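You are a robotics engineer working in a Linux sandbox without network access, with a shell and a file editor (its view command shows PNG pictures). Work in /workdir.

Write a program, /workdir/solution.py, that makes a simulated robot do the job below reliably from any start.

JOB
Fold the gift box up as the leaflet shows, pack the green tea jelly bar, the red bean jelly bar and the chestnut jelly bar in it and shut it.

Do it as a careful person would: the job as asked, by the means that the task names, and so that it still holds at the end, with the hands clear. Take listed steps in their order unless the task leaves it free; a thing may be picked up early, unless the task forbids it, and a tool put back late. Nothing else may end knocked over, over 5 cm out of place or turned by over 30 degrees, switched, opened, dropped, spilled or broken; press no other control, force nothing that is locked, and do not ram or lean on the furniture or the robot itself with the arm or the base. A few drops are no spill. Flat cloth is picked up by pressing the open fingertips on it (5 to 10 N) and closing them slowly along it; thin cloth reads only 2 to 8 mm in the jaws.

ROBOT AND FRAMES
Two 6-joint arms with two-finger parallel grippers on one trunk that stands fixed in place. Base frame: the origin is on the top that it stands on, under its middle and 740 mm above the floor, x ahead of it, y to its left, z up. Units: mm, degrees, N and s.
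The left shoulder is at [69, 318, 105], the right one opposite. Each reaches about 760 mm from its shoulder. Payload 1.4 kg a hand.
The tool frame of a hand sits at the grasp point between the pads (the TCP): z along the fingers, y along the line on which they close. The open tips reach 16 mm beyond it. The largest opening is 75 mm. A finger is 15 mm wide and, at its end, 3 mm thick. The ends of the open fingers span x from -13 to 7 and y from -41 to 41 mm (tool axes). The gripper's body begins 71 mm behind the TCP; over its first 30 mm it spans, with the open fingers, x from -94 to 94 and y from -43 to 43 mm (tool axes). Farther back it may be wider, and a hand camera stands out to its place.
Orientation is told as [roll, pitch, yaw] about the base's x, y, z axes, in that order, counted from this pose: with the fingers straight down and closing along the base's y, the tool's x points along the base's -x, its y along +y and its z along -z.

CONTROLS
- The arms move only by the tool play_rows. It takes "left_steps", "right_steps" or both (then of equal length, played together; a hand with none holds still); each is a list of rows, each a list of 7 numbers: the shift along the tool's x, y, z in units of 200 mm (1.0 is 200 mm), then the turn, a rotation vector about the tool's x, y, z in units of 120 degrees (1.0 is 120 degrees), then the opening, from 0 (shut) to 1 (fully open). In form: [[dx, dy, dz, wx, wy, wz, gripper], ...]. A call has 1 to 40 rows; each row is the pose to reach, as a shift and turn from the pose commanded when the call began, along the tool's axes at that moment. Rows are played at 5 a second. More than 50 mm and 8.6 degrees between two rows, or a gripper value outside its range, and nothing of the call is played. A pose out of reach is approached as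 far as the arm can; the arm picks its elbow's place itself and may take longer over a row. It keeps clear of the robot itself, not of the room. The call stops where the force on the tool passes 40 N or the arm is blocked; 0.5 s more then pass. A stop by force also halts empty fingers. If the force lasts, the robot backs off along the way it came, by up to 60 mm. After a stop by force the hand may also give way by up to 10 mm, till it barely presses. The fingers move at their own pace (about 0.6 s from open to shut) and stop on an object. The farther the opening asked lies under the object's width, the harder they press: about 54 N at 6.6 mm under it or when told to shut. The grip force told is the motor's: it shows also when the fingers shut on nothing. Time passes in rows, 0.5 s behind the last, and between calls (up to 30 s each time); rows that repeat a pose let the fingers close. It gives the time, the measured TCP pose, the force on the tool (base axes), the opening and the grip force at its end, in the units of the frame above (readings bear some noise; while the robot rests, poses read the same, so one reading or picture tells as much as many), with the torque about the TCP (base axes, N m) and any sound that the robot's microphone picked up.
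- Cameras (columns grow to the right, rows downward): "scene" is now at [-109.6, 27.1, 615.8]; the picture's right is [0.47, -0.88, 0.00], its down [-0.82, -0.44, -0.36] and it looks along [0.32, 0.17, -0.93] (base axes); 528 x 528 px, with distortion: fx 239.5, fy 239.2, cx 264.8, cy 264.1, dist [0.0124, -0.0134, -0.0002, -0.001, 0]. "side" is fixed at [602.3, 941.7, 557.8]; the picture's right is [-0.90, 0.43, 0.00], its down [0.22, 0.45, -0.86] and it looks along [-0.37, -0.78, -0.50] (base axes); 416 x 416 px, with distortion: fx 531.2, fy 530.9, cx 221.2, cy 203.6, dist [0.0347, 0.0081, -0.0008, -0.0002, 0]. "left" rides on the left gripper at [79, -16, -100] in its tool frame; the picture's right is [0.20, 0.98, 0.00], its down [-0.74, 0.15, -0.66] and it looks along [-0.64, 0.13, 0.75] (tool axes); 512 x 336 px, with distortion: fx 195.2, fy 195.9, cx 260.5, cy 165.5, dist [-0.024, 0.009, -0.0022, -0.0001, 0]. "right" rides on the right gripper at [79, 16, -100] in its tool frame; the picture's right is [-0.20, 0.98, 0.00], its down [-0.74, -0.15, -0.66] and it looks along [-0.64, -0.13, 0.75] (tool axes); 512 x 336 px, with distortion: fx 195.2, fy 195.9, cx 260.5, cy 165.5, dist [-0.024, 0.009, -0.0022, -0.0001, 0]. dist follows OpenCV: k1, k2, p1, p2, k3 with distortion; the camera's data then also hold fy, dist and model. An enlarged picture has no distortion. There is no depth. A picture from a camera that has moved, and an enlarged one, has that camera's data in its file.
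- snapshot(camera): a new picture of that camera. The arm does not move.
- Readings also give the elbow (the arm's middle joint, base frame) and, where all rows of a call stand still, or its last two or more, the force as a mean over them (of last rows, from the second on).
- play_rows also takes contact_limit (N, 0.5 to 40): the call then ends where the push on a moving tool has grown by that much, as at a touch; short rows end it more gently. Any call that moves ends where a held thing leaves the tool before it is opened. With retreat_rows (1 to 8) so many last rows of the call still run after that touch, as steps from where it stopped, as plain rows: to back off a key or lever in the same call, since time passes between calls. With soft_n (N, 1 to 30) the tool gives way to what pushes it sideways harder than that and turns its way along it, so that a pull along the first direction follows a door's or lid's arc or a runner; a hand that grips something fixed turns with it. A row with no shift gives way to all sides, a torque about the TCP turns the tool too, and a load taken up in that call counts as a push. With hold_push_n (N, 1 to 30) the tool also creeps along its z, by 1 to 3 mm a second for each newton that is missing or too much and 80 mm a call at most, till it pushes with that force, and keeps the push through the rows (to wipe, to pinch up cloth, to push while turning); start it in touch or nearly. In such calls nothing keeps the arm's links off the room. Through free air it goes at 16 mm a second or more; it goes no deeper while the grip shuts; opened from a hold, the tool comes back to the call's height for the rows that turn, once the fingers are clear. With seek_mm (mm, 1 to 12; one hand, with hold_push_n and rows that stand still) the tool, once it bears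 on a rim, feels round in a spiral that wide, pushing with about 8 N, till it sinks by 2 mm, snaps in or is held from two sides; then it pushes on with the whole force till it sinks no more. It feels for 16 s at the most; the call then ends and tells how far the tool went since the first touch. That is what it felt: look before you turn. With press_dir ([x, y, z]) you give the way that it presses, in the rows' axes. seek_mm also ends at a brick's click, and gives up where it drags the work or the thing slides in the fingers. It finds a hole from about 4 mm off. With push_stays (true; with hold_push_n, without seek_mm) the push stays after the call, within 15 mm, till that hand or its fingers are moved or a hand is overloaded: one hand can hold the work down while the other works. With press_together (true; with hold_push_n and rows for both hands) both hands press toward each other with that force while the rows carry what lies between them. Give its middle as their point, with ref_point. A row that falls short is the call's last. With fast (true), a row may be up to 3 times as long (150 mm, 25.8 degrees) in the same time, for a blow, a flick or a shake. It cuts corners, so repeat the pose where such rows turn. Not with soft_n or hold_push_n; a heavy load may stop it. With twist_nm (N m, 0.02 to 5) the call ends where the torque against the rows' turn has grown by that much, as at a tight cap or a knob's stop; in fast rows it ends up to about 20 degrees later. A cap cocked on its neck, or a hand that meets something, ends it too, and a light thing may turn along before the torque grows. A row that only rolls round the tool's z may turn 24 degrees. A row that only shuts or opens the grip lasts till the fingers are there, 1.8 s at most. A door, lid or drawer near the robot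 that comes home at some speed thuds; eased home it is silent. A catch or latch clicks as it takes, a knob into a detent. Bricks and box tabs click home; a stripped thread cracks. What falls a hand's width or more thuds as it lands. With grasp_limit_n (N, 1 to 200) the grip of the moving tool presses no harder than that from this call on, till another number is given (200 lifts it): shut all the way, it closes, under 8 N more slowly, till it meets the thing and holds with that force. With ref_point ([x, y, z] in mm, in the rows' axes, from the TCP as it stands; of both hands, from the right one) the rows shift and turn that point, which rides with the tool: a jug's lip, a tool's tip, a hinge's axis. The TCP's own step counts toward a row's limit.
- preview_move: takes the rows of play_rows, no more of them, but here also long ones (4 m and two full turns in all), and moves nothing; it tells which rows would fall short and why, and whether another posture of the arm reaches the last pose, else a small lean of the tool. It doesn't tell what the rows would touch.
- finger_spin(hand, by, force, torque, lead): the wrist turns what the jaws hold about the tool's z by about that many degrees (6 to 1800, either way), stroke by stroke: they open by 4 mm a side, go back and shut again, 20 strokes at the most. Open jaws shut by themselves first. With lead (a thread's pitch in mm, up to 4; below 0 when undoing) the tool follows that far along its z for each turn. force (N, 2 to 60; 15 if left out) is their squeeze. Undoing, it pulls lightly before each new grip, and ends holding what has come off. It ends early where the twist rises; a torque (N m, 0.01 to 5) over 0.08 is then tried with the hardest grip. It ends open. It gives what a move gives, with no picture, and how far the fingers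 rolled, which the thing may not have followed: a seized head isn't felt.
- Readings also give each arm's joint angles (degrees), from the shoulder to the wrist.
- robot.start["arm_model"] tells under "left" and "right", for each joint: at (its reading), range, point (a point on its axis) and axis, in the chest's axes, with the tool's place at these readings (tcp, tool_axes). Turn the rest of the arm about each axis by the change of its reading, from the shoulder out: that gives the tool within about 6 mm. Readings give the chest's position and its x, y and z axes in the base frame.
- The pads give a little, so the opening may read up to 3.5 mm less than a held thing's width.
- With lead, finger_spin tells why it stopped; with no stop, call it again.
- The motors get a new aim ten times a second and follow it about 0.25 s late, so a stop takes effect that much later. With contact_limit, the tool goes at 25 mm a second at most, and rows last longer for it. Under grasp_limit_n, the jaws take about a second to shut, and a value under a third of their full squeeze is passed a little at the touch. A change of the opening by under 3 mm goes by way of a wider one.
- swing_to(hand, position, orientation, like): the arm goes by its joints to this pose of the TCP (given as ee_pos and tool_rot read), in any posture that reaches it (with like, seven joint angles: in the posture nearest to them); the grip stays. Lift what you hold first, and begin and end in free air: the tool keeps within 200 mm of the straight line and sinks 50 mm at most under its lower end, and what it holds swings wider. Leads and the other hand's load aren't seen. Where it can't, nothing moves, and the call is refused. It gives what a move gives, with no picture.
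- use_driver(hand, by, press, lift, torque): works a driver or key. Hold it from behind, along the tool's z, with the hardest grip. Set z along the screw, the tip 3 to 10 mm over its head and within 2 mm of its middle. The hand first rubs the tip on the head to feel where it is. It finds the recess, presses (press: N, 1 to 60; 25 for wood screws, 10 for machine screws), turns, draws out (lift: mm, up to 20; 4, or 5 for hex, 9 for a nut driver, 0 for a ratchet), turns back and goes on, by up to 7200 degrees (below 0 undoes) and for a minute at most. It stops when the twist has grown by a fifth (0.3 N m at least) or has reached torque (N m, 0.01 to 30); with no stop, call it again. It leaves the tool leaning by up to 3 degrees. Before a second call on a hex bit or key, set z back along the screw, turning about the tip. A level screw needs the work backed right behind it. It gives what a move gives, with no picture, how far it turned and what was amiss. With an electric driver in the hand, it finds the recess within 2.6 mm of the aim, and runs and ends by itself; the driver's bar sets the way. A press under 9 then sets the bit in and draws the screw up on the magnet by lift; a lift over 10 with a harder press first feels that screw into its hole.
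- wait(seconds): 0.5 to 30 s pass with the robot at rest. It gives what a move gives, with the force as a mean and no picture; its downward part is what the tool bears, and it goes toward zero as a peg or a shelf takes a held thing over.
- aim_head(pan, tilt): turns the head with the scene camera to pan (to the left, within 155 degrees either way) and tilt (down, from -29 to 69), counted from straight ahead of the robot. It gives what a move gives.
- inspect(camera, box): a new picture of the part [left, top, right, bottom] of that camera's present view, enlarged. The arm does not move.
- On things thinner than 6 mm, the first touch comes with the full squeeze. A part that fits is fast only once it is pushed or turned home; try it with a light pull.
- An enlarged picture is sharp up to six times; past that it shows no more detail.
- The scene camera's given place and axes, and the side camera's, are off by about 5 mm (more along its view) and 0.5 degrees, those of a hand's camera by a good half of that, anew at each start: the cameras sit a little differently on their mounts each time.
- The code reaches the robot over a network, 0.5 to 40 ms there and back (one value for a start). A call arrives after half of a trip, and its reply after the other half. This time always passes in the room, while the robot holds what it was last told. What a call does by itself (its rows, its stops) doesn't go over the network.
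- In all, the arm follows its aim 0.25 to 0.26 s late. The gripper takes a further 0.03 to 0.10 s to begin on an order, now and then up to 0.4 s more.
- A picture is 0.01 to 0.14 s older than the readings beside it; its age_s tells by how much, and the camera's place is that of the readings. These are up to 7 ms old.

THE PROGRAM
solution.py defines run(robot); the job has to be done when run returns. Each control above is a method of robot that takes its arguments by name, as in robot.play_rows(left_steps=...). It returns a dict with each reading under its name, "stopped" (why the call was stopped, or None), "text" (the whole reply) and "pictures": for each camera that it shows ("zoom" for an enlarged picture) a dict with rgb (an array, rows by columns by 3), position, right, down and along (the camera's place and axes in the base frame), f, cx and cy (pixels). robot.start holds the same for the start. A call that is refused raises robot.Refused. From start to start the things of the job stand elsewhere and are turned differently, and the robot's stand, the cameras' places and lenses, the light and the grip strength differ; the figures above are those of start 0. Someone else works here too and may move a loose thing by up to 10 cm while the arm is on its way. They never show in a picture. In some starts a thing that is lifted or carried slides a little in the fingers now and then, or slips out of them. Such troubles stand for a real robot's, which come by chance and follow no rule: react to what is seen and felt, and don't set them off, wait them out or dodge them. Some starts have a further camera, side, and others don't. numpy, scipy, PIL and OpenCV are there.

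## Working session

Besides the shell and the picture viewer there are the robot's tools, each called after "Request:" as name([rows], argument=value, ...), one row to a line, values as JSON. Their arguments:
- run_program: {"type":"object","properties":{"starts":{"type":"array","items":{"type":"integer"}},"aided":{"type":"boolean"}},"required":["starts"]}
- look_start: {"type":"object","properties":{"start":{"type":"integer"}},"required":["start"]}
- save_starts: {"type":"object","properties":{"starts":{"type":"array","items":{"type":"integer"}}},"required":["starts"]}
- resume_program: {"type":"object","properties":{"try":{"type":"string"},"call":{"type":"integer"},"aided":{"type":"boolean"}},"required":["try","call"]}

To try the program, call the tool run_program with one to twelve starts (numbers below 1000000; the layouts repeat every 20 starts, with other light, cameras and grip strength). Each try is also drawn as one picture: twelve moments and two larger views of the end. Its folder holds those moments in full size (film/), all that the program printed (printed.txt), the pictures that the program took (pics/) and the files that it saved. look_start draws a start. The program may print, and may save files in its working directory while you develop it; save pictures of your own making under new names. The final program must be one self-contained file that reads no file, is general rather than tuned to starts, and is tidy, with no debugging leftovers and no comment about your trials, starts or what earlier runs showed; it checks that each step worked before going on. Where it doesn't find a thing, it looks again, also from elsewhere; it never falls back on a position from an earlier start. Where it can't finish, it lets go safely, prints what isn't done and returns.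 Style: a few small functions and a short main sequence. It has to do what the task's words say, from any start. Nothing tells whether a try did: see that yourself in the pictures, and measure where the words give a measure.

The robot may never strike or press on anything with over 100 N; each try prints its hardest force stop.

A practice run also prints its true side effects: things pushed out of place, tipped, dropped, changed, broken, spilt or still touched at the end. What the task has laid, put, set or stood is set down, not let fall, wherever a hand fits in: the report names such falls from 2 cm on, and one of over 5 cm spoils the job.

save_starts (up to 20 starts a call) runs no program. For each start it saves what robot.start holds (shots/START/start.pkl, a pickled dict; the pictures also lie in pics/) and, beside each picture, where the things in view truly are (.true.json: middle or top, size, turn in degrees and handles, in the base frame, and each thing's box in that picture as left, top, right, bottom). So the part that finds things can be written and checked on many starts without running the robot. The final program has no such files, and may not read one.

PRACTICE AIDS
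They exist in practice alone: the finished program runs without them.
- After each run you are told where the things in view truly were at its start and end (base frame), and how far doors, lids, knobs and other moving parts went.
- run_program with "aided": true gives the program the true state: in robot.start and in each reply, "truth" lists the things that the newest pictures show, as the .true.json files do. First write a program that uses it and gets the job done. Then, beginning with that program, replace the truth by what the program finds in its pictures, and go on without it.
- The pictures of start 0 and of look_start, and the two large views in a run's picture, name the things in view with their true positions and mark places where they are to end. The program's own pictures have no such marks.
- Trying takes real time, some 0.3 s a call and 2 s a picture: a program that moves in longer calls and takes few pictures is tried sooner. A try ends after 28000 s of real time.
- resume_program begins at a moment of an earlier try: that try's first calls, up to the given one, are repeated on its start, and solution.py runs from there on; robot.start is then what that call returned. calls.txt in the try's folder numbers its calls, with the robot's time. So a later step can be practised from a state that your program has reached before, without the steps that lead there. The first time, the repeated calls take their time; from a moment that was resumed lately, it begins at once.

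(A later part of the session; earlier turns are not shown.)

View /workdir/runs/067_start20/film.png

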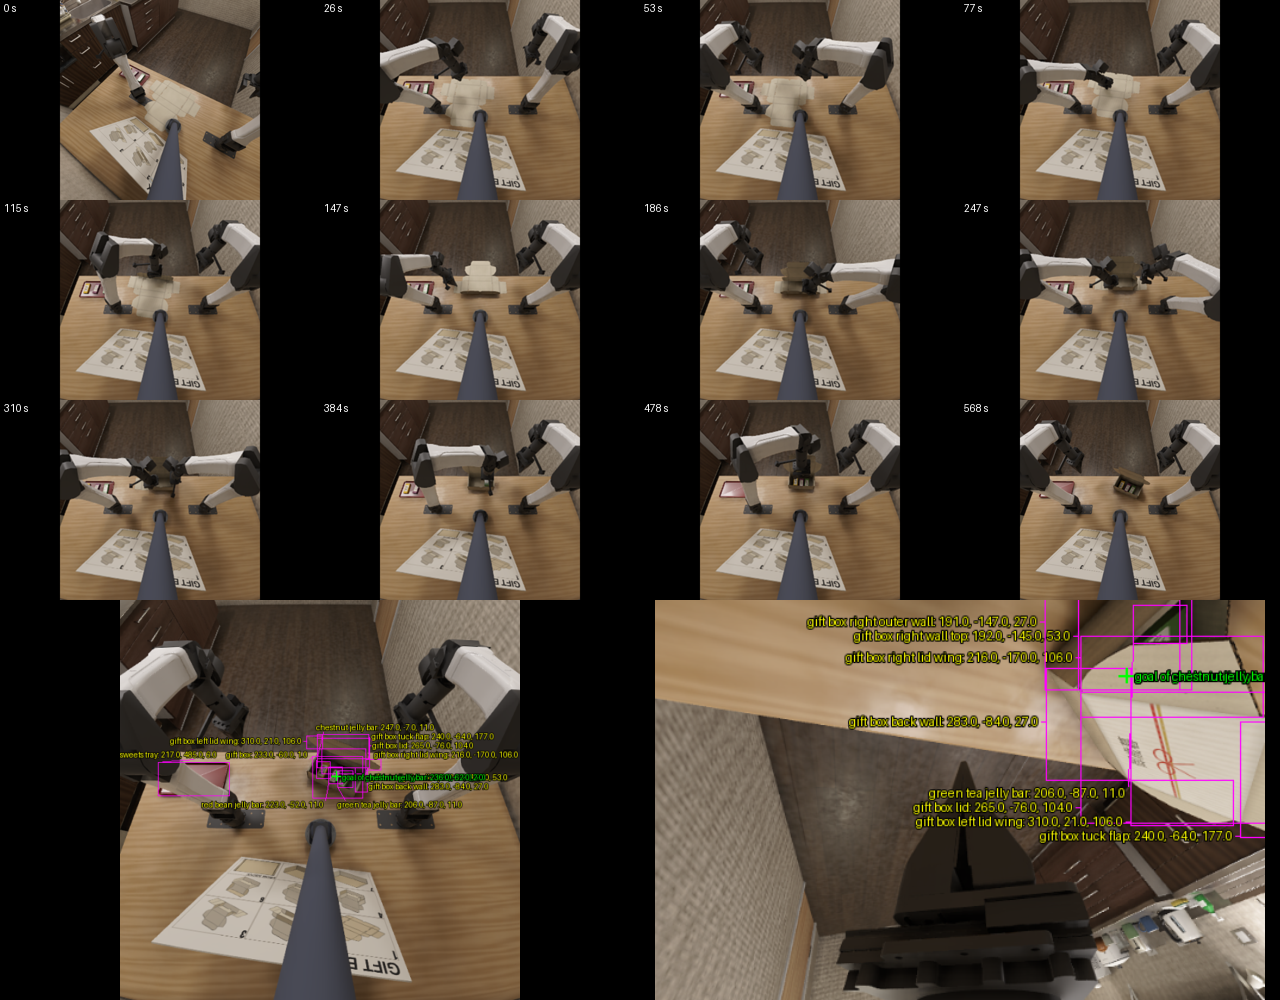

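```bash
cd /workdir; ls; cat src/a_core.py
```

```text
__pycache__
boxm.py
cal0.pkl
chk.py
dev.py
dry.py
dry2.py
dryhook.py
dv.py
exp1.py
fit.py
fit0.pkl
fit60.pkl
grip.py
kin.py
lib.py
mk.sh
mv.py
pics
runs
shots
sol.py
solution.py
src
start0
steps.py
t1.py
t10.py
t11.py
t12.py
t13.py
t14.py
t15.py
t16.py
t17.py
t2.py
t20.py
t21.py
t22.py
t23.py
t24.py
t25.py
t26.py
t27.py
t28.py
t29.py
t3.py
t30.py
t31.py
t32.py
t4.py
t5.py
t6.py
t7.py
t8.py
t9.py
tmp
viz.py
"""Fold the gift box, pack the three jelly bars and shut the lid.

Lengths are in mm, angles in degrees, forces in N. Poses at the box are given in its own
frame: X toward the lid, Y toward the hand that works, z up from the table.
"""
import re
from dataclasses import dataclass, field, replace
from itertools import product

import cv2
import numpy as np
from scipy.ndimage import gaussian_filter1d
from scipy.spatial.transform import Rotation

LEFT, RIGHT = HANDS = 'left', 'right'
SIDE = {LEFT: 1, RIGHT: -1}
OTHER = {LEFT: RIGHT, RIGHT: LEFT}
JOINTS = [0, 1, 3, 4, 5, 6]
STIFFNESS = np.array([80, 80, 80, 10, 10, 10]) * 1000.0
WRIST_STOP = 81
FINGERTIP = np.array([-3.0, 0, 16])


class Trouble(Exception):
    """A step did not work."""


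# ---------------------------------------------------------------- geometry

def vec(*values):
    return np.array(values, float)


def cos_sin(angle):
    return np.cos(np.radians(angle)), np.sin(np.radians(angle))


def turn(vector):
    return Rotation.from_rotvec(np.asarray(vector, float), degrees=True).as_matrix()


def turn_of(matrix):
    return Rotation.from_matrix(matrix).as_rotvec(degrees=True)


def unit(vectors):
    return vectors / (np.linalg.norm(vectors, axis=-1, keepdims=True) + 1e-9)


def wrap(angle):
    return (angle + 180) % 360 - 180


def ramp(at, knots):
    """A function that interpolates its arguments, one for each knot, at the given place."""
    return lambda *values: np.interp(at, knots, values)


@dataclass
class Way:
    """A waypoint: where a fingertip is, how the tool lies, the opening and the push.

    pad 0 means the point between the tips, +1 and -1 the tip of one finger.
    """
    point: np.ndarray
    axes: np.ndarray
    width: float = 0
    force: np.ndarray = field(default_factory=lambda: np.zeros(3))
    pad: float = 0

    @property
    def tip(self):
        return self.axes @ (FINGERTIP + vec(0, self.pad * self.width / 2, 0))

    def toward(self, other, share):
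        def mix(a, b):
            return a + (b - a) * share
        axes = self.axes @ turn(turn_of(self.axes.T @ other.axes) * share)
        return Way(mix(self.point, other.point), axes, mix(self.width, other.width),
                   mix(self.force, other.force), mix(self.pad, other.pad))

    def moved(self, shift=(0, 0, 0)):
        """The same without its push, shifted."""
        return replace(self, point=self.point + shift, force=np.zeros(3))

    def drawn(self, distance):
        return self.moved(-distance * self.axes[:, 2])

    def opened(self, width):
        """The same with the fingers opened about their middle."""
        middle = self.point - self.tip + self.axes @ FINGERTIP
        return Way(middle, self.axes, width)


class Frame:
    """A place on the table, in which waypoints are given mirrored for the two hands."""

    def __init__(self, x, y, yaw):
        self.x, self.y, self.yaw = x, y, yaw
        self.origin, self.axes = vec(x, y, 0), turn([0, 0, yaw])

    def along(self, hand, x, y, z):
        return self.axes @ vec(x, SIDE[hand] * y, z)

    def at(self, hand, x, y, z):
        return self.origin + self.along(hand, x, y, z)

    def way(self, hand, place, lean=(0, 0), camera=90, width=0, force=(0, 0, 0), pad=0, pitch=0):
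        """lean tips the wrist toward X and Y; camera is the bearing of the tool's camera side."""
        side = SIDE[hand]
        axes = (turn([0, -pitch, 0]) @ turn([-side * lean[1], lean[0], 0])
                @ turn([0, 0, side * camera]) @ np.diag([1.0, -1, -1]))
        return Way(self.at(hand, *place), self.axes @ axes, width, self.along(hand, *force), side * pad)


# ---------------------------------------------------------------- arms

class Arm:
    """Kinematics of one arm, with the errors of its readings (joints and place) and of its camera mount."""

    def __init__(self, start, hand):
        model, chest = start['arm_model'][hand], np.array(start['chest position'])
        self.zero = np.array(model['at'])[JOINTS]
        self.limits = np.array(model['range'])[JOINTS]
        self.joint_axes = unit(np.array(model['axis'])[JOINTS])
        self.joint_points = np.array(model['point'])[JOINTS] + chest
        self.tcp = np.array(model['tcp']) + chest
        self.tool = Rotation.from_matrix(np.array(model['tool_axes']).T).as_matrix()
        self.offsets, self.shift, self.mount = np.zeros(6), np.zeros(3), np.zeros(6)

    def forward(self, joints):
        """TCP, tool axes and Jacobian (shift, then turn, per radian)."""
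        axes, shift, lines = np.eye(3), np.zeros(3), []
        steps = turn(self.joint_axes * (joints - self.zero)[:, None])
        for axis, point, step in zip(self.joint_axes, self.joint_points, steps):
            lines.append((axes @ axis, axes @ point + shift))
            axes, shift = axes @ step, shift + axes @ (point - step @ point)
        tcp = axes @ self.tcp + shift
        directions, points = np.array(lines).transpose(1, 0, 2)
        return tcp, axes @ self.tool, np.vstack([np.cross(directions, tcp - points).T, directions.T])

    def inverse(self, tcp, axes, joints):
        for _ in range(60):
            now, now_axes, jacobian = self.forward(joints)
            error = np.r_[tcp - now, 200 * np.radians(turn_of(axes @ now_axes.T))]
            if np.linalg.norm(error) < 0.05:
                break
            jacobian[3:] *= 200
            step = np.degrees(np.linalg.solve(jacobian.T @ jacobian + 25 * np.eye(6), jacobian.T @ error))
            joints = joints + step * min(1, 20 / np.abs(step).max())
        return joints

    def posture(self, way):
        """The joint angles at a waypoint, wherever the arm is now."""
        x, y, _ = way.point - self.joint_points[0]
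        return wrap(self.inverse(way.point - way.tip, way.axes, vec(-np.degrees(np.arctan2(y, x)), 10, 110, 55, 90, 0)))

    def room(self, way):
        """How far the arm at a waypoint is from its joints' limits and its camera from its own foot."""
        joints, camera = self.posture(way), way.point + way.axes @ vec(88, 0, -128)
        slack = np.r_[joints - self.limits[:, 0], self.limits[:, 1] - joints, 163 - joints[2]]
        return min(2 * slack.min(), np.linalg.norm((camera - self.joint_points[0])[:2]) - 100)

    def true_joints(self, tcp, axes, joints):
        """The joint angles at which the arm truly is when it gives these readings."""
        return self.inverse(tcp + self.shift, axes, joints) + self.offsets

    def command(self, way, joints):
        """The joint angles at a waypoint, and the pose to command for the soft arm to rest there with its push.

        Where the wrist would meet its stop, the tool leans less.
        """
        for _ in range(6):
            joints = self.inverse(way.point - way.tip, way.axes, joints)
            jacobian, excess = self.forward(joints)[2], joints[3] - min(self.offsets[3], 0) - WRIST_STOP
            if excess < 0.3:
                break
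            way = replace(way, axes=turn(-0.7 * excess * jacobian[3:, 3]) @ way.axes)
        torque = jacobian.T @ np.r_[way.force, np.cross(way.tip, way.force)]
        tcp, axes, _ = self.forward(joints + np.degrees(torque / STIFFNESS) - self.offsets)
        return joints, (tcp - self.shift, axes)


class Rig:
    """Both arms, moved through waypoints."""

    def __init__(self, robot):
        self.robot, self.reading, self.clicks, self.carrying = robot, dict(robot.start), 0, False
        self.arms = {hand: Arm(robot.start, hand) for hand in HANDS}
        self.ways = {hand: Way(None, None, self.width(hand)) for hand in HANDS}
        self.commands = {}
        self.settle()

    def call(self, control, **arguments):
        reply = getattr(self.robot, control)(**arguments)
        self.reading.update(reply)
        self.clicks += sum(line.count('click') for line in reply['text'].splitlines() if 'heard' in line)
        return reply

    def width(self, hand):
        return self.reading[hand + '_gripper_width']

    def read_pose(self, hand):
        """TCP, tool axes and joint angles as they are read."""
        axes = Rotation.from_euler('xyz', self.reading[hand + '_tool_rot'], degrees=True).as_matrix()
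        return (np.array(self.reading[hand + '_ee_pos']), axes @ np.diag([-1.0, 1, -1]),
                np.array(self.reading[hand + '_joint angles'])[JOINTS])

    def joints(self, hand):
        return self.arms[hand].true_joints(*self.read_pose(hand))

    def where(self, hand):
        """The waypoint at which the hand truly is."""
        tcp, axes, _ = self.arms[hand].forward(self.joints(hand))
        return Way(tcp + axes @ FINGERTIP, axes, self.ways[hand].width)

    def settle(self):
        """Take the measured poses as the commanded ones, as the robot does after a stop."""
        for hand in HANDS:
            self.commands[hand], self.ways[hand] = self.read_pose(hand)[:2], self.where(hand)

    def spread(self, paths, step):
        """Cut the paths into rows of (waypoint, commanded pose), in time with each other."""
        rows = {hand: [] for hand in paths}
        joints = {hand: self.joints(hand) for hand in paths}
        for index in range(max(map(len, paths.values()))):
            legs, count = {}, 1
            for hand, path in paths.items():
                arm, goal = self.arms[hand], path[min(index, len(path) - 1)]
                start, (tcp, axes) = rows[hand][-1] if index else (self.ways[hand], self.commands[hand])
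                end, end_axes = arm.command(goal, joints[hand])[1]
                length = np.linalg.norm(goal.point - start.point) + 2 * np.linalg.norm(goal.force - start.force)
                count = max(count, length / step, abs(goal.width - start.width) / step,
                            np.linalg.norm(end - tcp) / 42, np.linalg.norm(turn_of(axes.T @ end_axes)) / 7.3)
                legs[hand] = start, goal
            for hand, (start, goal) in legs.items():
                for share in np.linspace(0, 1, int(np.ceil(count)) + 1)[1:]:
                    way = start.toward(goal, share)
                    joints[hand], pose = self.arms[hand].command(way, joints[hand])
                    rows[hand].append((way, pose))
        return rows

    def play(self, rows, **options):
        """Play as many of the rows as one call takes; returns how many that were and the reply."""
        steps = {}
        for hand in rows:
            tcp, axes = self.commands[hand]
            steps[hand] = np.array([[*axes.T @ (point - tcp) / 200, *turn_of(axes.T @ tool) / 120, way.width / 75]
                                    for way, (point, tool) in rows[hand][:40]])
        far = np.any([np.linalg.norm(step[:, 3:6], axis=1) > 0.9 for step in steps.values()], axis=0)
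        count = far.argmax() if far.any() else len(far)
        reply = self.call('play_rows', **{hand + '_steps': steps[hand][:count].tolist() for hand in rows}, **options)
        for hand in rows:
            self.ways[hand], self.commands[hand] = rows[hand][count - 1]
        return count, reply

    def move(self, paths, step=40, rest=0, **options):
        """Move through the waypoints of one or both hands, by so many mm a row, then rest."""
        rows = {hand: some + some[-1:] * rest for hand, some in self.spread(paths, step).items()}
        while any(rows.values()):
            count, reply = self.play(rows, **options)
            if reply['stopped'] or 'out of reach' in reply['text']:
                goals = {hand: [way for way, _ in some] for hand, some in rows.items()}
                kept = {hand: [way] for hand, way in self.ways.items() if hand not in rows}
                self.settle()
                if 'left the tool' not in (reply['stopped'] or '') or self.carrying:
                    raise Trouble(reply['stopped'] or 'a pose was out of reach')
                row = int(re.search(r'row (\d+)', reply['stopped']).group(1))
                return self.move({**kept, **{hand: ways[row - 1:] for hand, ways in goals.items()}}, step, **options)
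            rows = {hand: some[count:] for hand, some in rows.items()}

    def go(self, hand, *ways, **options):
        self.move({hand: ways}, **options)
```

```bash
cd /workdir; cat src/b_card.py src/c_job.py
```

```text
# ---------------------------------------------------------------- the card and how it is seen

def card_panels():
    """For each panel of the flat card: its parent, a point on its crease, the crease's axis, its outline."""
    def both(half):
        return half + [(x, -y) for x, y in reversed(half)]

    panels = {
        'floor': (None, (0, 0), (0, 0), both([(56, 95.5), (-56, 95.5)])),
        'front': ('floor', (-56, 0), (0, 1), both([(-56, 93), (-107.5, 93), (-107.5, 10.5), (-100, 7.5), (-97, 1)])),
        'back': ('floor', (56, 0), (0, -1), both([(56, 93), (107.5, 93)])),
        'lid': ('back', (107.5, 0), (0, -1), both([(107.5, 88), (216, 88)])),
        'tuck': ('lid', (216, 0), (0, -1), both([(216, 83), (241, 83), (252, 80), (260, 72), (263, 61)])),
    }
    ear = [(58, 93), (58, 141), (62, 144.5), (90.5, 144.5), (104, 120), (106, 93)]
    wing = [(109.5, 88), (110.5, 94), (114, 101), (121, 109), (131, 117), (143, 124.5), (155, 131), (196, 131), (212, 88)]
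    for hand, side in SIDE.items():
        for name, parent, outline in (
                ('front ear', 'front', [(-x, y) for x, y in ear]), ('back ear', 'back', ear), ('wing', 'lid', wing),
                ('side', 'floor', [(56.5, 95.5), (56.5, 147), (-56.5, 147), (-56.5, 95.5)]),
                ('rim', f'{hand} side', [(54, 147), (53.7, 152), (-53.7, 152), (-54, 147)]),
                ('lining', f'{hand} rim', [(53.7, 152), (51, 202), (-51, 202), (-53.7, 152)])):
            outline = [(x, side * y) for x, y in outline]
            panels[f'{hand} {name}'] = parent, (0, outline[0][1]), (side, 0), outline
    return panels


def card_tables():
    """A map of the flat card (two pixels to the mm) and points along its panels' outlines."""
    chart, samples = np.full((1200, 1200), 255, np.uint8), []
    for index, (*_, outline) in enumerate(PANELS.values()):
        corners = np.array(outline, float)
        cv2.fillPoly(chart, [np.int32(corners * 2 + 600)], index)
        for a, b in zip(corners, np.roll(corners, -1, axis=0)):
            count = int(np.linalg.norm(b - a) / 4)
            samples += [(index, *a + (b - a) * (k + 0.5) / count, 1, *unit(b - a), 0) for k in range(count)]
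    samples = np.array(samples)
    return chart, samples[:, 0].astype(int), samples[:, 1:4], samples[:, 4:]


PANELS = card_panels()
CHART, EDGE_PANEL, EDGE_POINT, EDGE_DIRECTION = card_tables()


def fold(angles):
    """Turn and shift of every panel of the card folded by these angles."""
    placed = {None: (np.eye(3), np.zeros(3))}
    creases = turn([vec(*axis, 0) * angles.get(name, 0) for name, (_, _, axis, _) in PANELS.items()])
    for (name, (parent, point, _, _)), crease in zip(PANELS.items(), creases):
        (axes, shift), point = placed[parent], vec(*point, 1)
        placed[name] = axes @ crease, shift + axes @ (point - crease @ point)
    return [np.array([placed[name][k] for name in PANELS]) for k in (0, 1)]


def first_panel(eye, points, turns, shifts):
    """The first panel on the line of sight through each point, or -1."""
    eyes = np.einsum('kji,kj->ki', turns, eye - shifts)[:, None]
    rays = np.einsum('kji,nj->kni', turns, points - eye)
    depth = (1 - eyes[..., 2]) / (rays[..., 2] + 1e-9)
    spot = np.clip((eyes + depth[..., None] * rays) * 2 + 600.5, 0, 1199).astype(int)
    hit = (CHART[spot[..., 1], spot[..., 0]] == np.arange(len(turns))[:, None]) & (depth > 0)
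    return np.where(hit.any(axis=0), np.where(hit, depth, np.inf).argmin(axis=0), -1)


def edges_in_sight(eye, angles):
    """The edges that show from the eye: panel, flat point, flat point just outside, whether it is an outline."""
    turns, shifts = fold(angles)
    axes = turns[EDGE_PANEL]
    points = np.einsum('nij,nj->ni', axes, EDGE_POINT) + shifts[EDGE_PANEL]
    across = unit(np.cross(points - eye, np.einsum('nij,nj->ni', axes, EDGE_DIRECTION)))
    one, two = (first_panel(eye, points + gap * across, turns, shifts) for gap in (2.5, -2.5))
    beyond = np.where(one == EDGE_PANEL, two, one)
    across = np.einsum('nji,nj->ni', axes, across * np.where(one == EDGE_PANEL, -1, 1)[:, None])
    facing = turns[:, :, 2] * np.sign(((eye - shifts) * turns[:, :, 2]).sum(axis=1))[:, None]
    bent = (facing[EDGE_PANEL] * facing[beyond]).sum(axis=1) < 0.8
    steep = unit(eye - points)[:, 2] > 0.38
    seen = ((one == EDGE_PANEL) != (two == EDGE_PANEL)) & ((beyond < 0) | bent) & steep
    flat = EDGE_POINT + np.sign(across) * vec(0, 0, 1) * (beyond < 0)[:, None]
    return EDGE_PANEL[seen], flat[seen], (flat + across)[seen], beyond[seen] < 0


class View:
    """A picture with its camera; tone holds how card-like (not wood-like) and how bright each pixel is."""

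    def __init__(self, picture, shading=1):
        self.picture, self.rgb = picture, picture['rgb']
        self.eye = np.array(picture['position'], float)
        self.axes = Rotation.from_matrix(np.array([picture[k] for k in ('right', 'down', 'along')]).T).as_matrix()
        red, green, blue = cv2.split(np.log(self.rgb.astype(np.float32) + 12))
        pale, bright = (green + blue) / 2 - red, (red + green + blue) / 3
        dark = cv2.erode(cv2.GaussianBlur(bright, (0, 0), 1), np.ones((3, 3))) < np.percentile(bright, 85) - 0.9
        pale[dark] = np.percentile(pale[~dark], 90)
        self.tone = cv2.merge([pale, shading * bright])

    def correct(self, change, pivot, shift):
        self.eye, self.axes = pivot + change @ (self.eye - pivot) + shift, change @ self.axes
        return self

    def pixels(self, points):
        local = (points - self.eye) @ self.axes
        x, y = (local[..., k] / np.maximum(local[..., 2], 0.45 * np.linalg.norm(local, axis=-1)) for k in (0, 1))
        k1, k2, p1, p2, k3 = self.picture.get('dist', [0] * 5)
        r = x * x + y * y
        scale = 1 + r * (k1 + r * (k2 + r * k3))
        x, y = x * scale + 2 * p1 * x * y + p2 * (r + 2 * x * x), y * scale + 2 * p2 * x * y + p1 * (r + 2 * y * y)
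        f = self.picture['f']
        return np.stack([f * x + self.picture['cx'], self.picture.get('fy', f) * y + self.picture['cy']], axis=-1)

    def inside(self, pixels):
        return ((pixels > 4) & (pixels < vec(*self.rgb.shape[1::-1]) - 5)).all(axis=-1)


def sample(image, pixels):
    return cv2.remap(image, pixels.astype(np.float32), None, cv2.INTER_LINEAR, borderMode=cv2.BORDER_REPLICATE)


def edge_strength(change, outline):
    """How much a change of tone across an edge, from inside to outside, looks like the card's (0 to 1)."""
    power = (np.maximum(-change[..., 0], 0) * outline / 0.06) ** 2 + (change[..., 1] / 0.3) ** 2
    return power / (1 + power)


class CardFit:
    """The card's model laid on a view.

    Its state is a turn about the pivot, a shift, and the angles of the loose creases.
    """

    def __init__(self, view, frame, angles, pivot, spread, loose=None):
        self.view, self.frame, self.pivot, self.given, self.loose = view, frame, pivot, angles, loose or {}
        self.spread = vec(*spread, *self.loose.values())
        self.state = np.zeros(len(self.spread))
        self.information, self.quality = None, 0

    def angles(self, state):
        return {**self.given, **{name: self.given[name] + change for name, change in zip(self.loose, state[6:])}}

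    def to_world(self, points, states):
        points = points @ self.frame.axes.T + self.frame.origin - self.pivot
        return points @ np.swapaxes(turn(states[..., :3]), -1, -2) + self.pivot + states[..., None, 3:6]

    def edges(self, state):
        eye = self.pivot + (self.view.eye - self.pivot - state[3:6]) @ turn(state[:3])
        return edges_in_sight((eye - self.frame.origin) @ self.frame.axes, self.angles(state))

    def project(self, panels, flat, state, poses=None):
        turns, shifts = fold(self.angles(state))
        points = np.einsum('nij,nj->ni', turns[panels], flat) + shifts[panels]
        return self.view.pixels(self.to_world(points, state if poses is None else poses))

    def scores(self, tone, gap, state, poses, every=1):
        """The summed edge strength with the card in each of these poses."""
        panels, flat, outer, outline = (part[::every] for part in self.edges(state))
        normal = gap * unit(self.project(panels, outer, state) - self.project(panels, flat, state))
        pixels = self.project(panels, flat, state, poses)
        strength = edge_strength(sample(tone, pixels + normal) - sample(tone, pixels - normal), outline)
        return ((strength - 0.15) * self.view.inside(pixels)).sum(axis=-1)

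    def search(self, count):
        """Find the pose roughly, among random ones and then among ever nearer neighbours of the best."""
        random, tone = np.random.default_rng(0), cv2.GaussianBlur(self.view.tone, (0, 0), 2.5)
        poses = self.state[:6] + random.normal(size=(count, 6)) * self.spread[:6] * 0.8
        for shrink in 0.3 * 0.65 ** np.arange(7):
            scores = np.concatenate([self.scores(tone, 3.5, self.state, part, 2)
                                     for part in np.array_split(poses, len(poses) // 2000 + 1)])
            best = poses[np.argsort(-scores)[:20]]
            scatter = np.minimum(self.spread[:6], vec(8, 8, 8, 25, 25, 25)) * shrink
            poses = np.vstack([best, best[random.integers(20, size=300)] + random.normal(size=(300, 6)) * scatter])
        self.state[:6] = best[0]
        return self

    def scan(self):
        """Try each loose crease in turn at all the angles that it may have."""
        tone = cv2.GaussianBlur(self.view.tone, (0, 0), 1.8)
        for index, (name, doubt) in enumerate(self.loose.items(), 6):
            angles = np.arange(-50 if name == 'lid' else 0, 91 if name.endswith(('front', 'back', 'side')) else 112, 2.5)
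            states = [np.r_[self.state[:index], change, self.state[index + 1:]]
                      for change in [0, *angles - self.given[name]] if abs(change) < 2.5 * doubt]
            self.state = max(states, key=lambda state: self.scores(tone, 3, state, state[None, :6])[0]
                             - (state[index] / doubt) ** 2 / 2)
        return self

    def refine(self):
        """Pull the model's edges onto the strongest edges near them."""
        tone = cv2.GaussianBlur(self.view.tone, (0, 0), 0.7)
        for reach in (6, 5, 4, 3, 3, 2.5):
            panels, flat, outer, outline = self.edges(self.state)
            pixels = self.project(panels, flat, self.state)
            normal = unit(self.project(panels, outer, self.state) - pixels)
            steps = np.arange(-reach - 2, reach + 2.1, 0.25)
            profile = sample(tone, pixels[:, None] + steps[:, None] * normal[:, None])
            slope = gaussian_filter1d(profile, 3, axis=1, order=1)[:, 8:-8]
            strength = edge_strength(14 * slope, outline[:, None])
            peak, inside = strength.argmax(axis=1), self.view.inside(pixels)
            found = strength.max(axis=1) * inside * (peak > 0) * (peak < strength.shape[1] - 1)
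            target = pixels + steps[8 + peak, None] * normal

            def miss(state):
                return ((self.project(panels, flat, state) - target) * normal).sum(axis=1)

            before = miss(self.state)
            jacobian = np.stack([(miss(self.state + nudge / 100) - before) * 100 for nudge in np.eye(len(self.state))], 1)
            for _ in range(3):
                error = miss(self.state)
                weight = found / (1 + (5 * error / reach) ** 2)
                self.information = jacobian.T @ (weight[:, None] * jacobian) + np.diag(self.spread ** -2)
                pull = jacobian.T @ (weight * error) + self.state / self.spread ** 2
                self.state = self.state - np.linalg.solve(self.information, pull)
        self.quality = ((found > 0.15) & (np.abs(error) < 1.5)).sum() / max(inside.sum(), 60)
        return self

    def found_frame(self):
        origin, ahead = self.to_world(vec((0, 0, 0), (1, 0, 0)), self.state)
        return Frame(*origin[:2], np.degrees(np.arctan2(*(ahead - origin)[1::-1])))


# ---------------------------------------------------------------- the work place

class Bench(Rig):
    """The robot with what it knows about the box and the table."""

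    def __init__(self, robot):
        super().__init__(robot)
        self.box, self.angles, self.edge, self.tray = Frame(190, 0, 180), dict.fromkeys(PANELS, 0), None, None
        self.levelling = np.eye(3), np.zeros(3), np.zeros(3)
        self.call('aim_head', pan=0, tilt=69)
        self.overview = self.call('snapshot', camera='scene')['pictures']['scene']

    def way(self, hand, *place, **pose):
        return self.box.way(hand, place, **pose)

    def zoom(self, middle, half):
        """An enlarged picture from the head of the square of that half width around a point."""
        whole = View(self.overview)
        size = half * self.overview['f'] / ((middle - whole.eye) @ whole.axes[:, 2])
        spot = np.clip(whole.pixels(middle), size, vec(*whole.rgb.shape[1::-1]) - size)
        reply = self.call('inspect', camera='scene', box=[int(v) for v in (*spot - size, *spot + size)])
        return View(reply['pictures']['zoom']).correct(*self.levelling)

    def hand_picture(self, hand):
        return self.call('snapshot', camera=hand)['pictures'][hand], self.read_pose(hand)

    def look(self, expected=()):
        """Measure the box's place and its creases, searching wider if need be.

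        Creases that were worked on may have come to the expected angles, have sprung back or have stayed.
        """
        loose = {'front': 5, 'back': 8, 'lid': 8, **{name: 45 for name in expected if not name.endswith(('rim', 'lining'))}}
        guesses = [{name: angle + share * (expected[name] - angle) if name in expected else angle
                    for name, angle in self.angles.items()} for share in (1, 0.58, 0)[:3 if expected else 1]]
        for half, doubt, count in ((270, (5, 10, 10), 2000), (400, (18, 65, 65), 30000)):
            view = self.zoom(self.box.origin + vec(0, 0, 30), half)
            fit = max((CardFit(view, self.box, angles, self.box.origin, (0.01, 0.01, *doubt, 0.01), loose)
                       .search(count).scan().scan().refine() for angles in guesses), key=lambda fit: fit.quality)
            if fit.quality > 0.6:
                self.box, self.angles = fit.found_frame(), fit.angles(fit.state)
                return
        raise Trouble('the box is not to be seen')

    def aside(self, *hands):
        """Take free hands up and out to their own sides."""
        self.move({hand: [self.ways[hand].moved((0, 0, max(0, 85 - self.ways[hand].point[2]))),
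                          Frame(0, 0, 0).way(hand, (290, 270, 110), lean=(0, 15), camera=150)] for hand in hands})


def find_card(bench):
    """Find the flat card and the table's front edge, and level the head camera's view on the card."""
    bench.move({hand: [Frame(0, 0, 0).way(hand, (350, 330, 105), camera=180)] for hand in HANDS})
    for half in (430, 520):
        view = bench.zoom(bench.box.origin, half)
        fit = CardFit(view, bench.box, {}, bench.box.origin, (0.01, 0.01, 24, 60, 150, 0.01)).search(60000)
        rough = fit.found_frame()
        fit = CardFit(bench.zoom(rough.at(LEFT, 50, 0, 0), 270), rough, {}, rough.origin, (0.7, 0.7, 3, 8, 8, 7))
        if fit.search(2000).refine().quality > 0.6:
            break
    else:
        raise Trouble('the flat card is not to be seen')
    bench.box = fit.found_frame()
    middle = rough.origin + fit.state[3:6]
    bench.levelling = bench.box.axes @ (turn(fit.state[:3]) @ rough.axes).T, middle, bench.box.origin - middle
    xs, ys = np.meshgrid(np.arange(200.0, 480), np.arange(-200.0, 200, 5))
    bright = sample(view.tone, view.correct(*bench.levelling).pixels(np.dstack([xs, ys, 0 * xs])))[..., 1]
    bench.edge = np.median(xs[0, gaussian_filter1d(bright, 2, axis=1, order=1).argmin(axis=1)])


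def find_tray(bench):
    """The middle of the red tray on the table."""
    view = bench.zoom(vec(130, 250, 0), 520)
    xs, ys = np.meshgrid(np.arange(-50, bench.edge, 2), np.arange(-400.0, 680, 2))
    pixels = view.pixels(np.dstack([xs, ys, 0 * xs + 8]))
    red, green, blue = cv2.split(np.log(sample(view.rgb, pixels).astype(np.float32) + 8))
    mask = np.uint8((red - green > 0.5) & (red - green > 2.2 * (green - blue)) & view.inside(pixels))
    mask = cv2.morphologyEx(cv2.morphologyEx(mask, cv2.MORPH_OPEN, np.ones((2, 2))), cv2.MORPH_CLOSE, np.ones((25, 25)))
    count, patches, sizes, _ = cv2.connectedComponentsWithStats(mask)
    if count < 2:
        raise Trouble('the tray is not to be seen')
    patch = patches == 1 + sizes[1:, cv2.CC_STAT_AREA].argmax()
    (x, y), (length, width), yaw = cv2.minAreaRect(np.float32([xs[patch], ys[patch]]).T.copy())
    bench.tray = Frame(x, y, yaw + 90 * (width > length))


def hand_view(arm, picture, pose):
    """A picture from a hand's camera, with the camera put where it truly is."""
    view, (tcp, axes, _), (true_tcp, true_axes, _) = View(picture, shading=0), pose, arm.forward(arm.true_joints(*pose))
    view.correct(turn(axes @ arm.mount[:3]), view.eye, axes @ arm.mount[3:])
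    return view.correct(true_axes @ axes.T, tcp, true_tcp - tcp)


def error_effect(arm, pose, eye):
    """The true TCP, and how the arm's 15 errors turn and shift its camera about it."""
    tcp, axes, jacobian = arm.forward(arm.true_joints(*pose))
    effect = np.zeros((6, 15))
    effect[:3, :6], effect[3:, :6], effect[3:, 6:9] = jacobian[3:], np.radians(jacobian[:3]), np.eye(3)
    effect[:3, 9:12], effect[3:, 9:12], effect[3:, 12:] = axes, np.radians(np.cross(axes.T, tcp - eye)).T, axes
    return tcp, effect


def fit_errors(arm, card, sights):
    """Give the arm the errors that best explain where the card shows; returns how many pictures agree."""
    errors, prior = np.zeros(15), np.diag(vec(*[0.8] * 3, *[4] * 3, *[18] * 3, *[0.4] * 3, *[3.5] * 3) ** -2)
    for turn_doubt, shift_doubt, count in ((5, 14, 5000), (2.5, 7, 1500), (1, 3, 500)):
        terms, doubt = [], np.repeat([turn_doubt, shift_doubt], 3)
        for picture, pose in sights:
            view = hand_view(arm, picture, pose)
            tcp, effect = error_effect(arm, pose, view.eye)
            fit = CardFit(view, card, {}, tcp, doubt).search(count).refine()
            seen = np.linalg.inv(fit.information - np.diag(0.99 / doubt ** 2))
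            weight = np.linalg.inv(seen + np.diag(vec(0.2, 0.2, 0.2, 0.7, 0.7, 0.7) ** 2))
            if fit.quality > 0.55:
                terms.append((effect, effect @ errors - seen @ fit.information @ fit.state, weight))
        trust = np.ones(len(terms))
        for _ in range(8 if terms else 0):
            errors = np.linalg.solve(prior + sum(t * e.T @ w @ e for t, (e, _, w) in zip(trust, terms)),
                                     sum(t * e.T @ w @ x for t, (e, x, w) in zip(trust, terms)))
            trust = 1 / (1 + vec(*[(x - e @ errors) @ w @ (x - e @ errors) for e, x, w in terms]) / 15)
        arm.offsets, arm.shift, arm.mount = np.split(errors, [6, 9])
    return (trust > 0.35).sum()


def calibrate(bench, hand):
    """Look at the flat card from several poses and work out the arm's errors."""
    over, sights = Frame(230, np.clip(0.6 * bench.box.y, -55, 55), 0), []
    for *place, lean, camera in ((10, 100, 80, (10, 45), 180), (-20, 40, 80, (10, 25), 180),
                                 (0, 70, 120, (-30, 45), 180), (10, -20, 80, (-35, 0), 140),
                                 (60, -20, 120, (-35, 45), 35), (10, 80, 85, (-30, 25), 35),
                                 (10, 40, 80, (10, 0), 35), (10, 80, 90, (0, 20), 100)):
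        bench.go(hand, over.way(hand, place, lean, camera), rest=2)
        sights.append(bench.hand_picture(hand))
    bench.aside(hand)
    agreeing = fit_errors(bench.arms[hand], bench.box, sights)
    bench.ways[hand] = bench.where(hand)
    if agreeing < 4:
        raise Trouble(f'the {hand} camera does not see the card where the head does')
```

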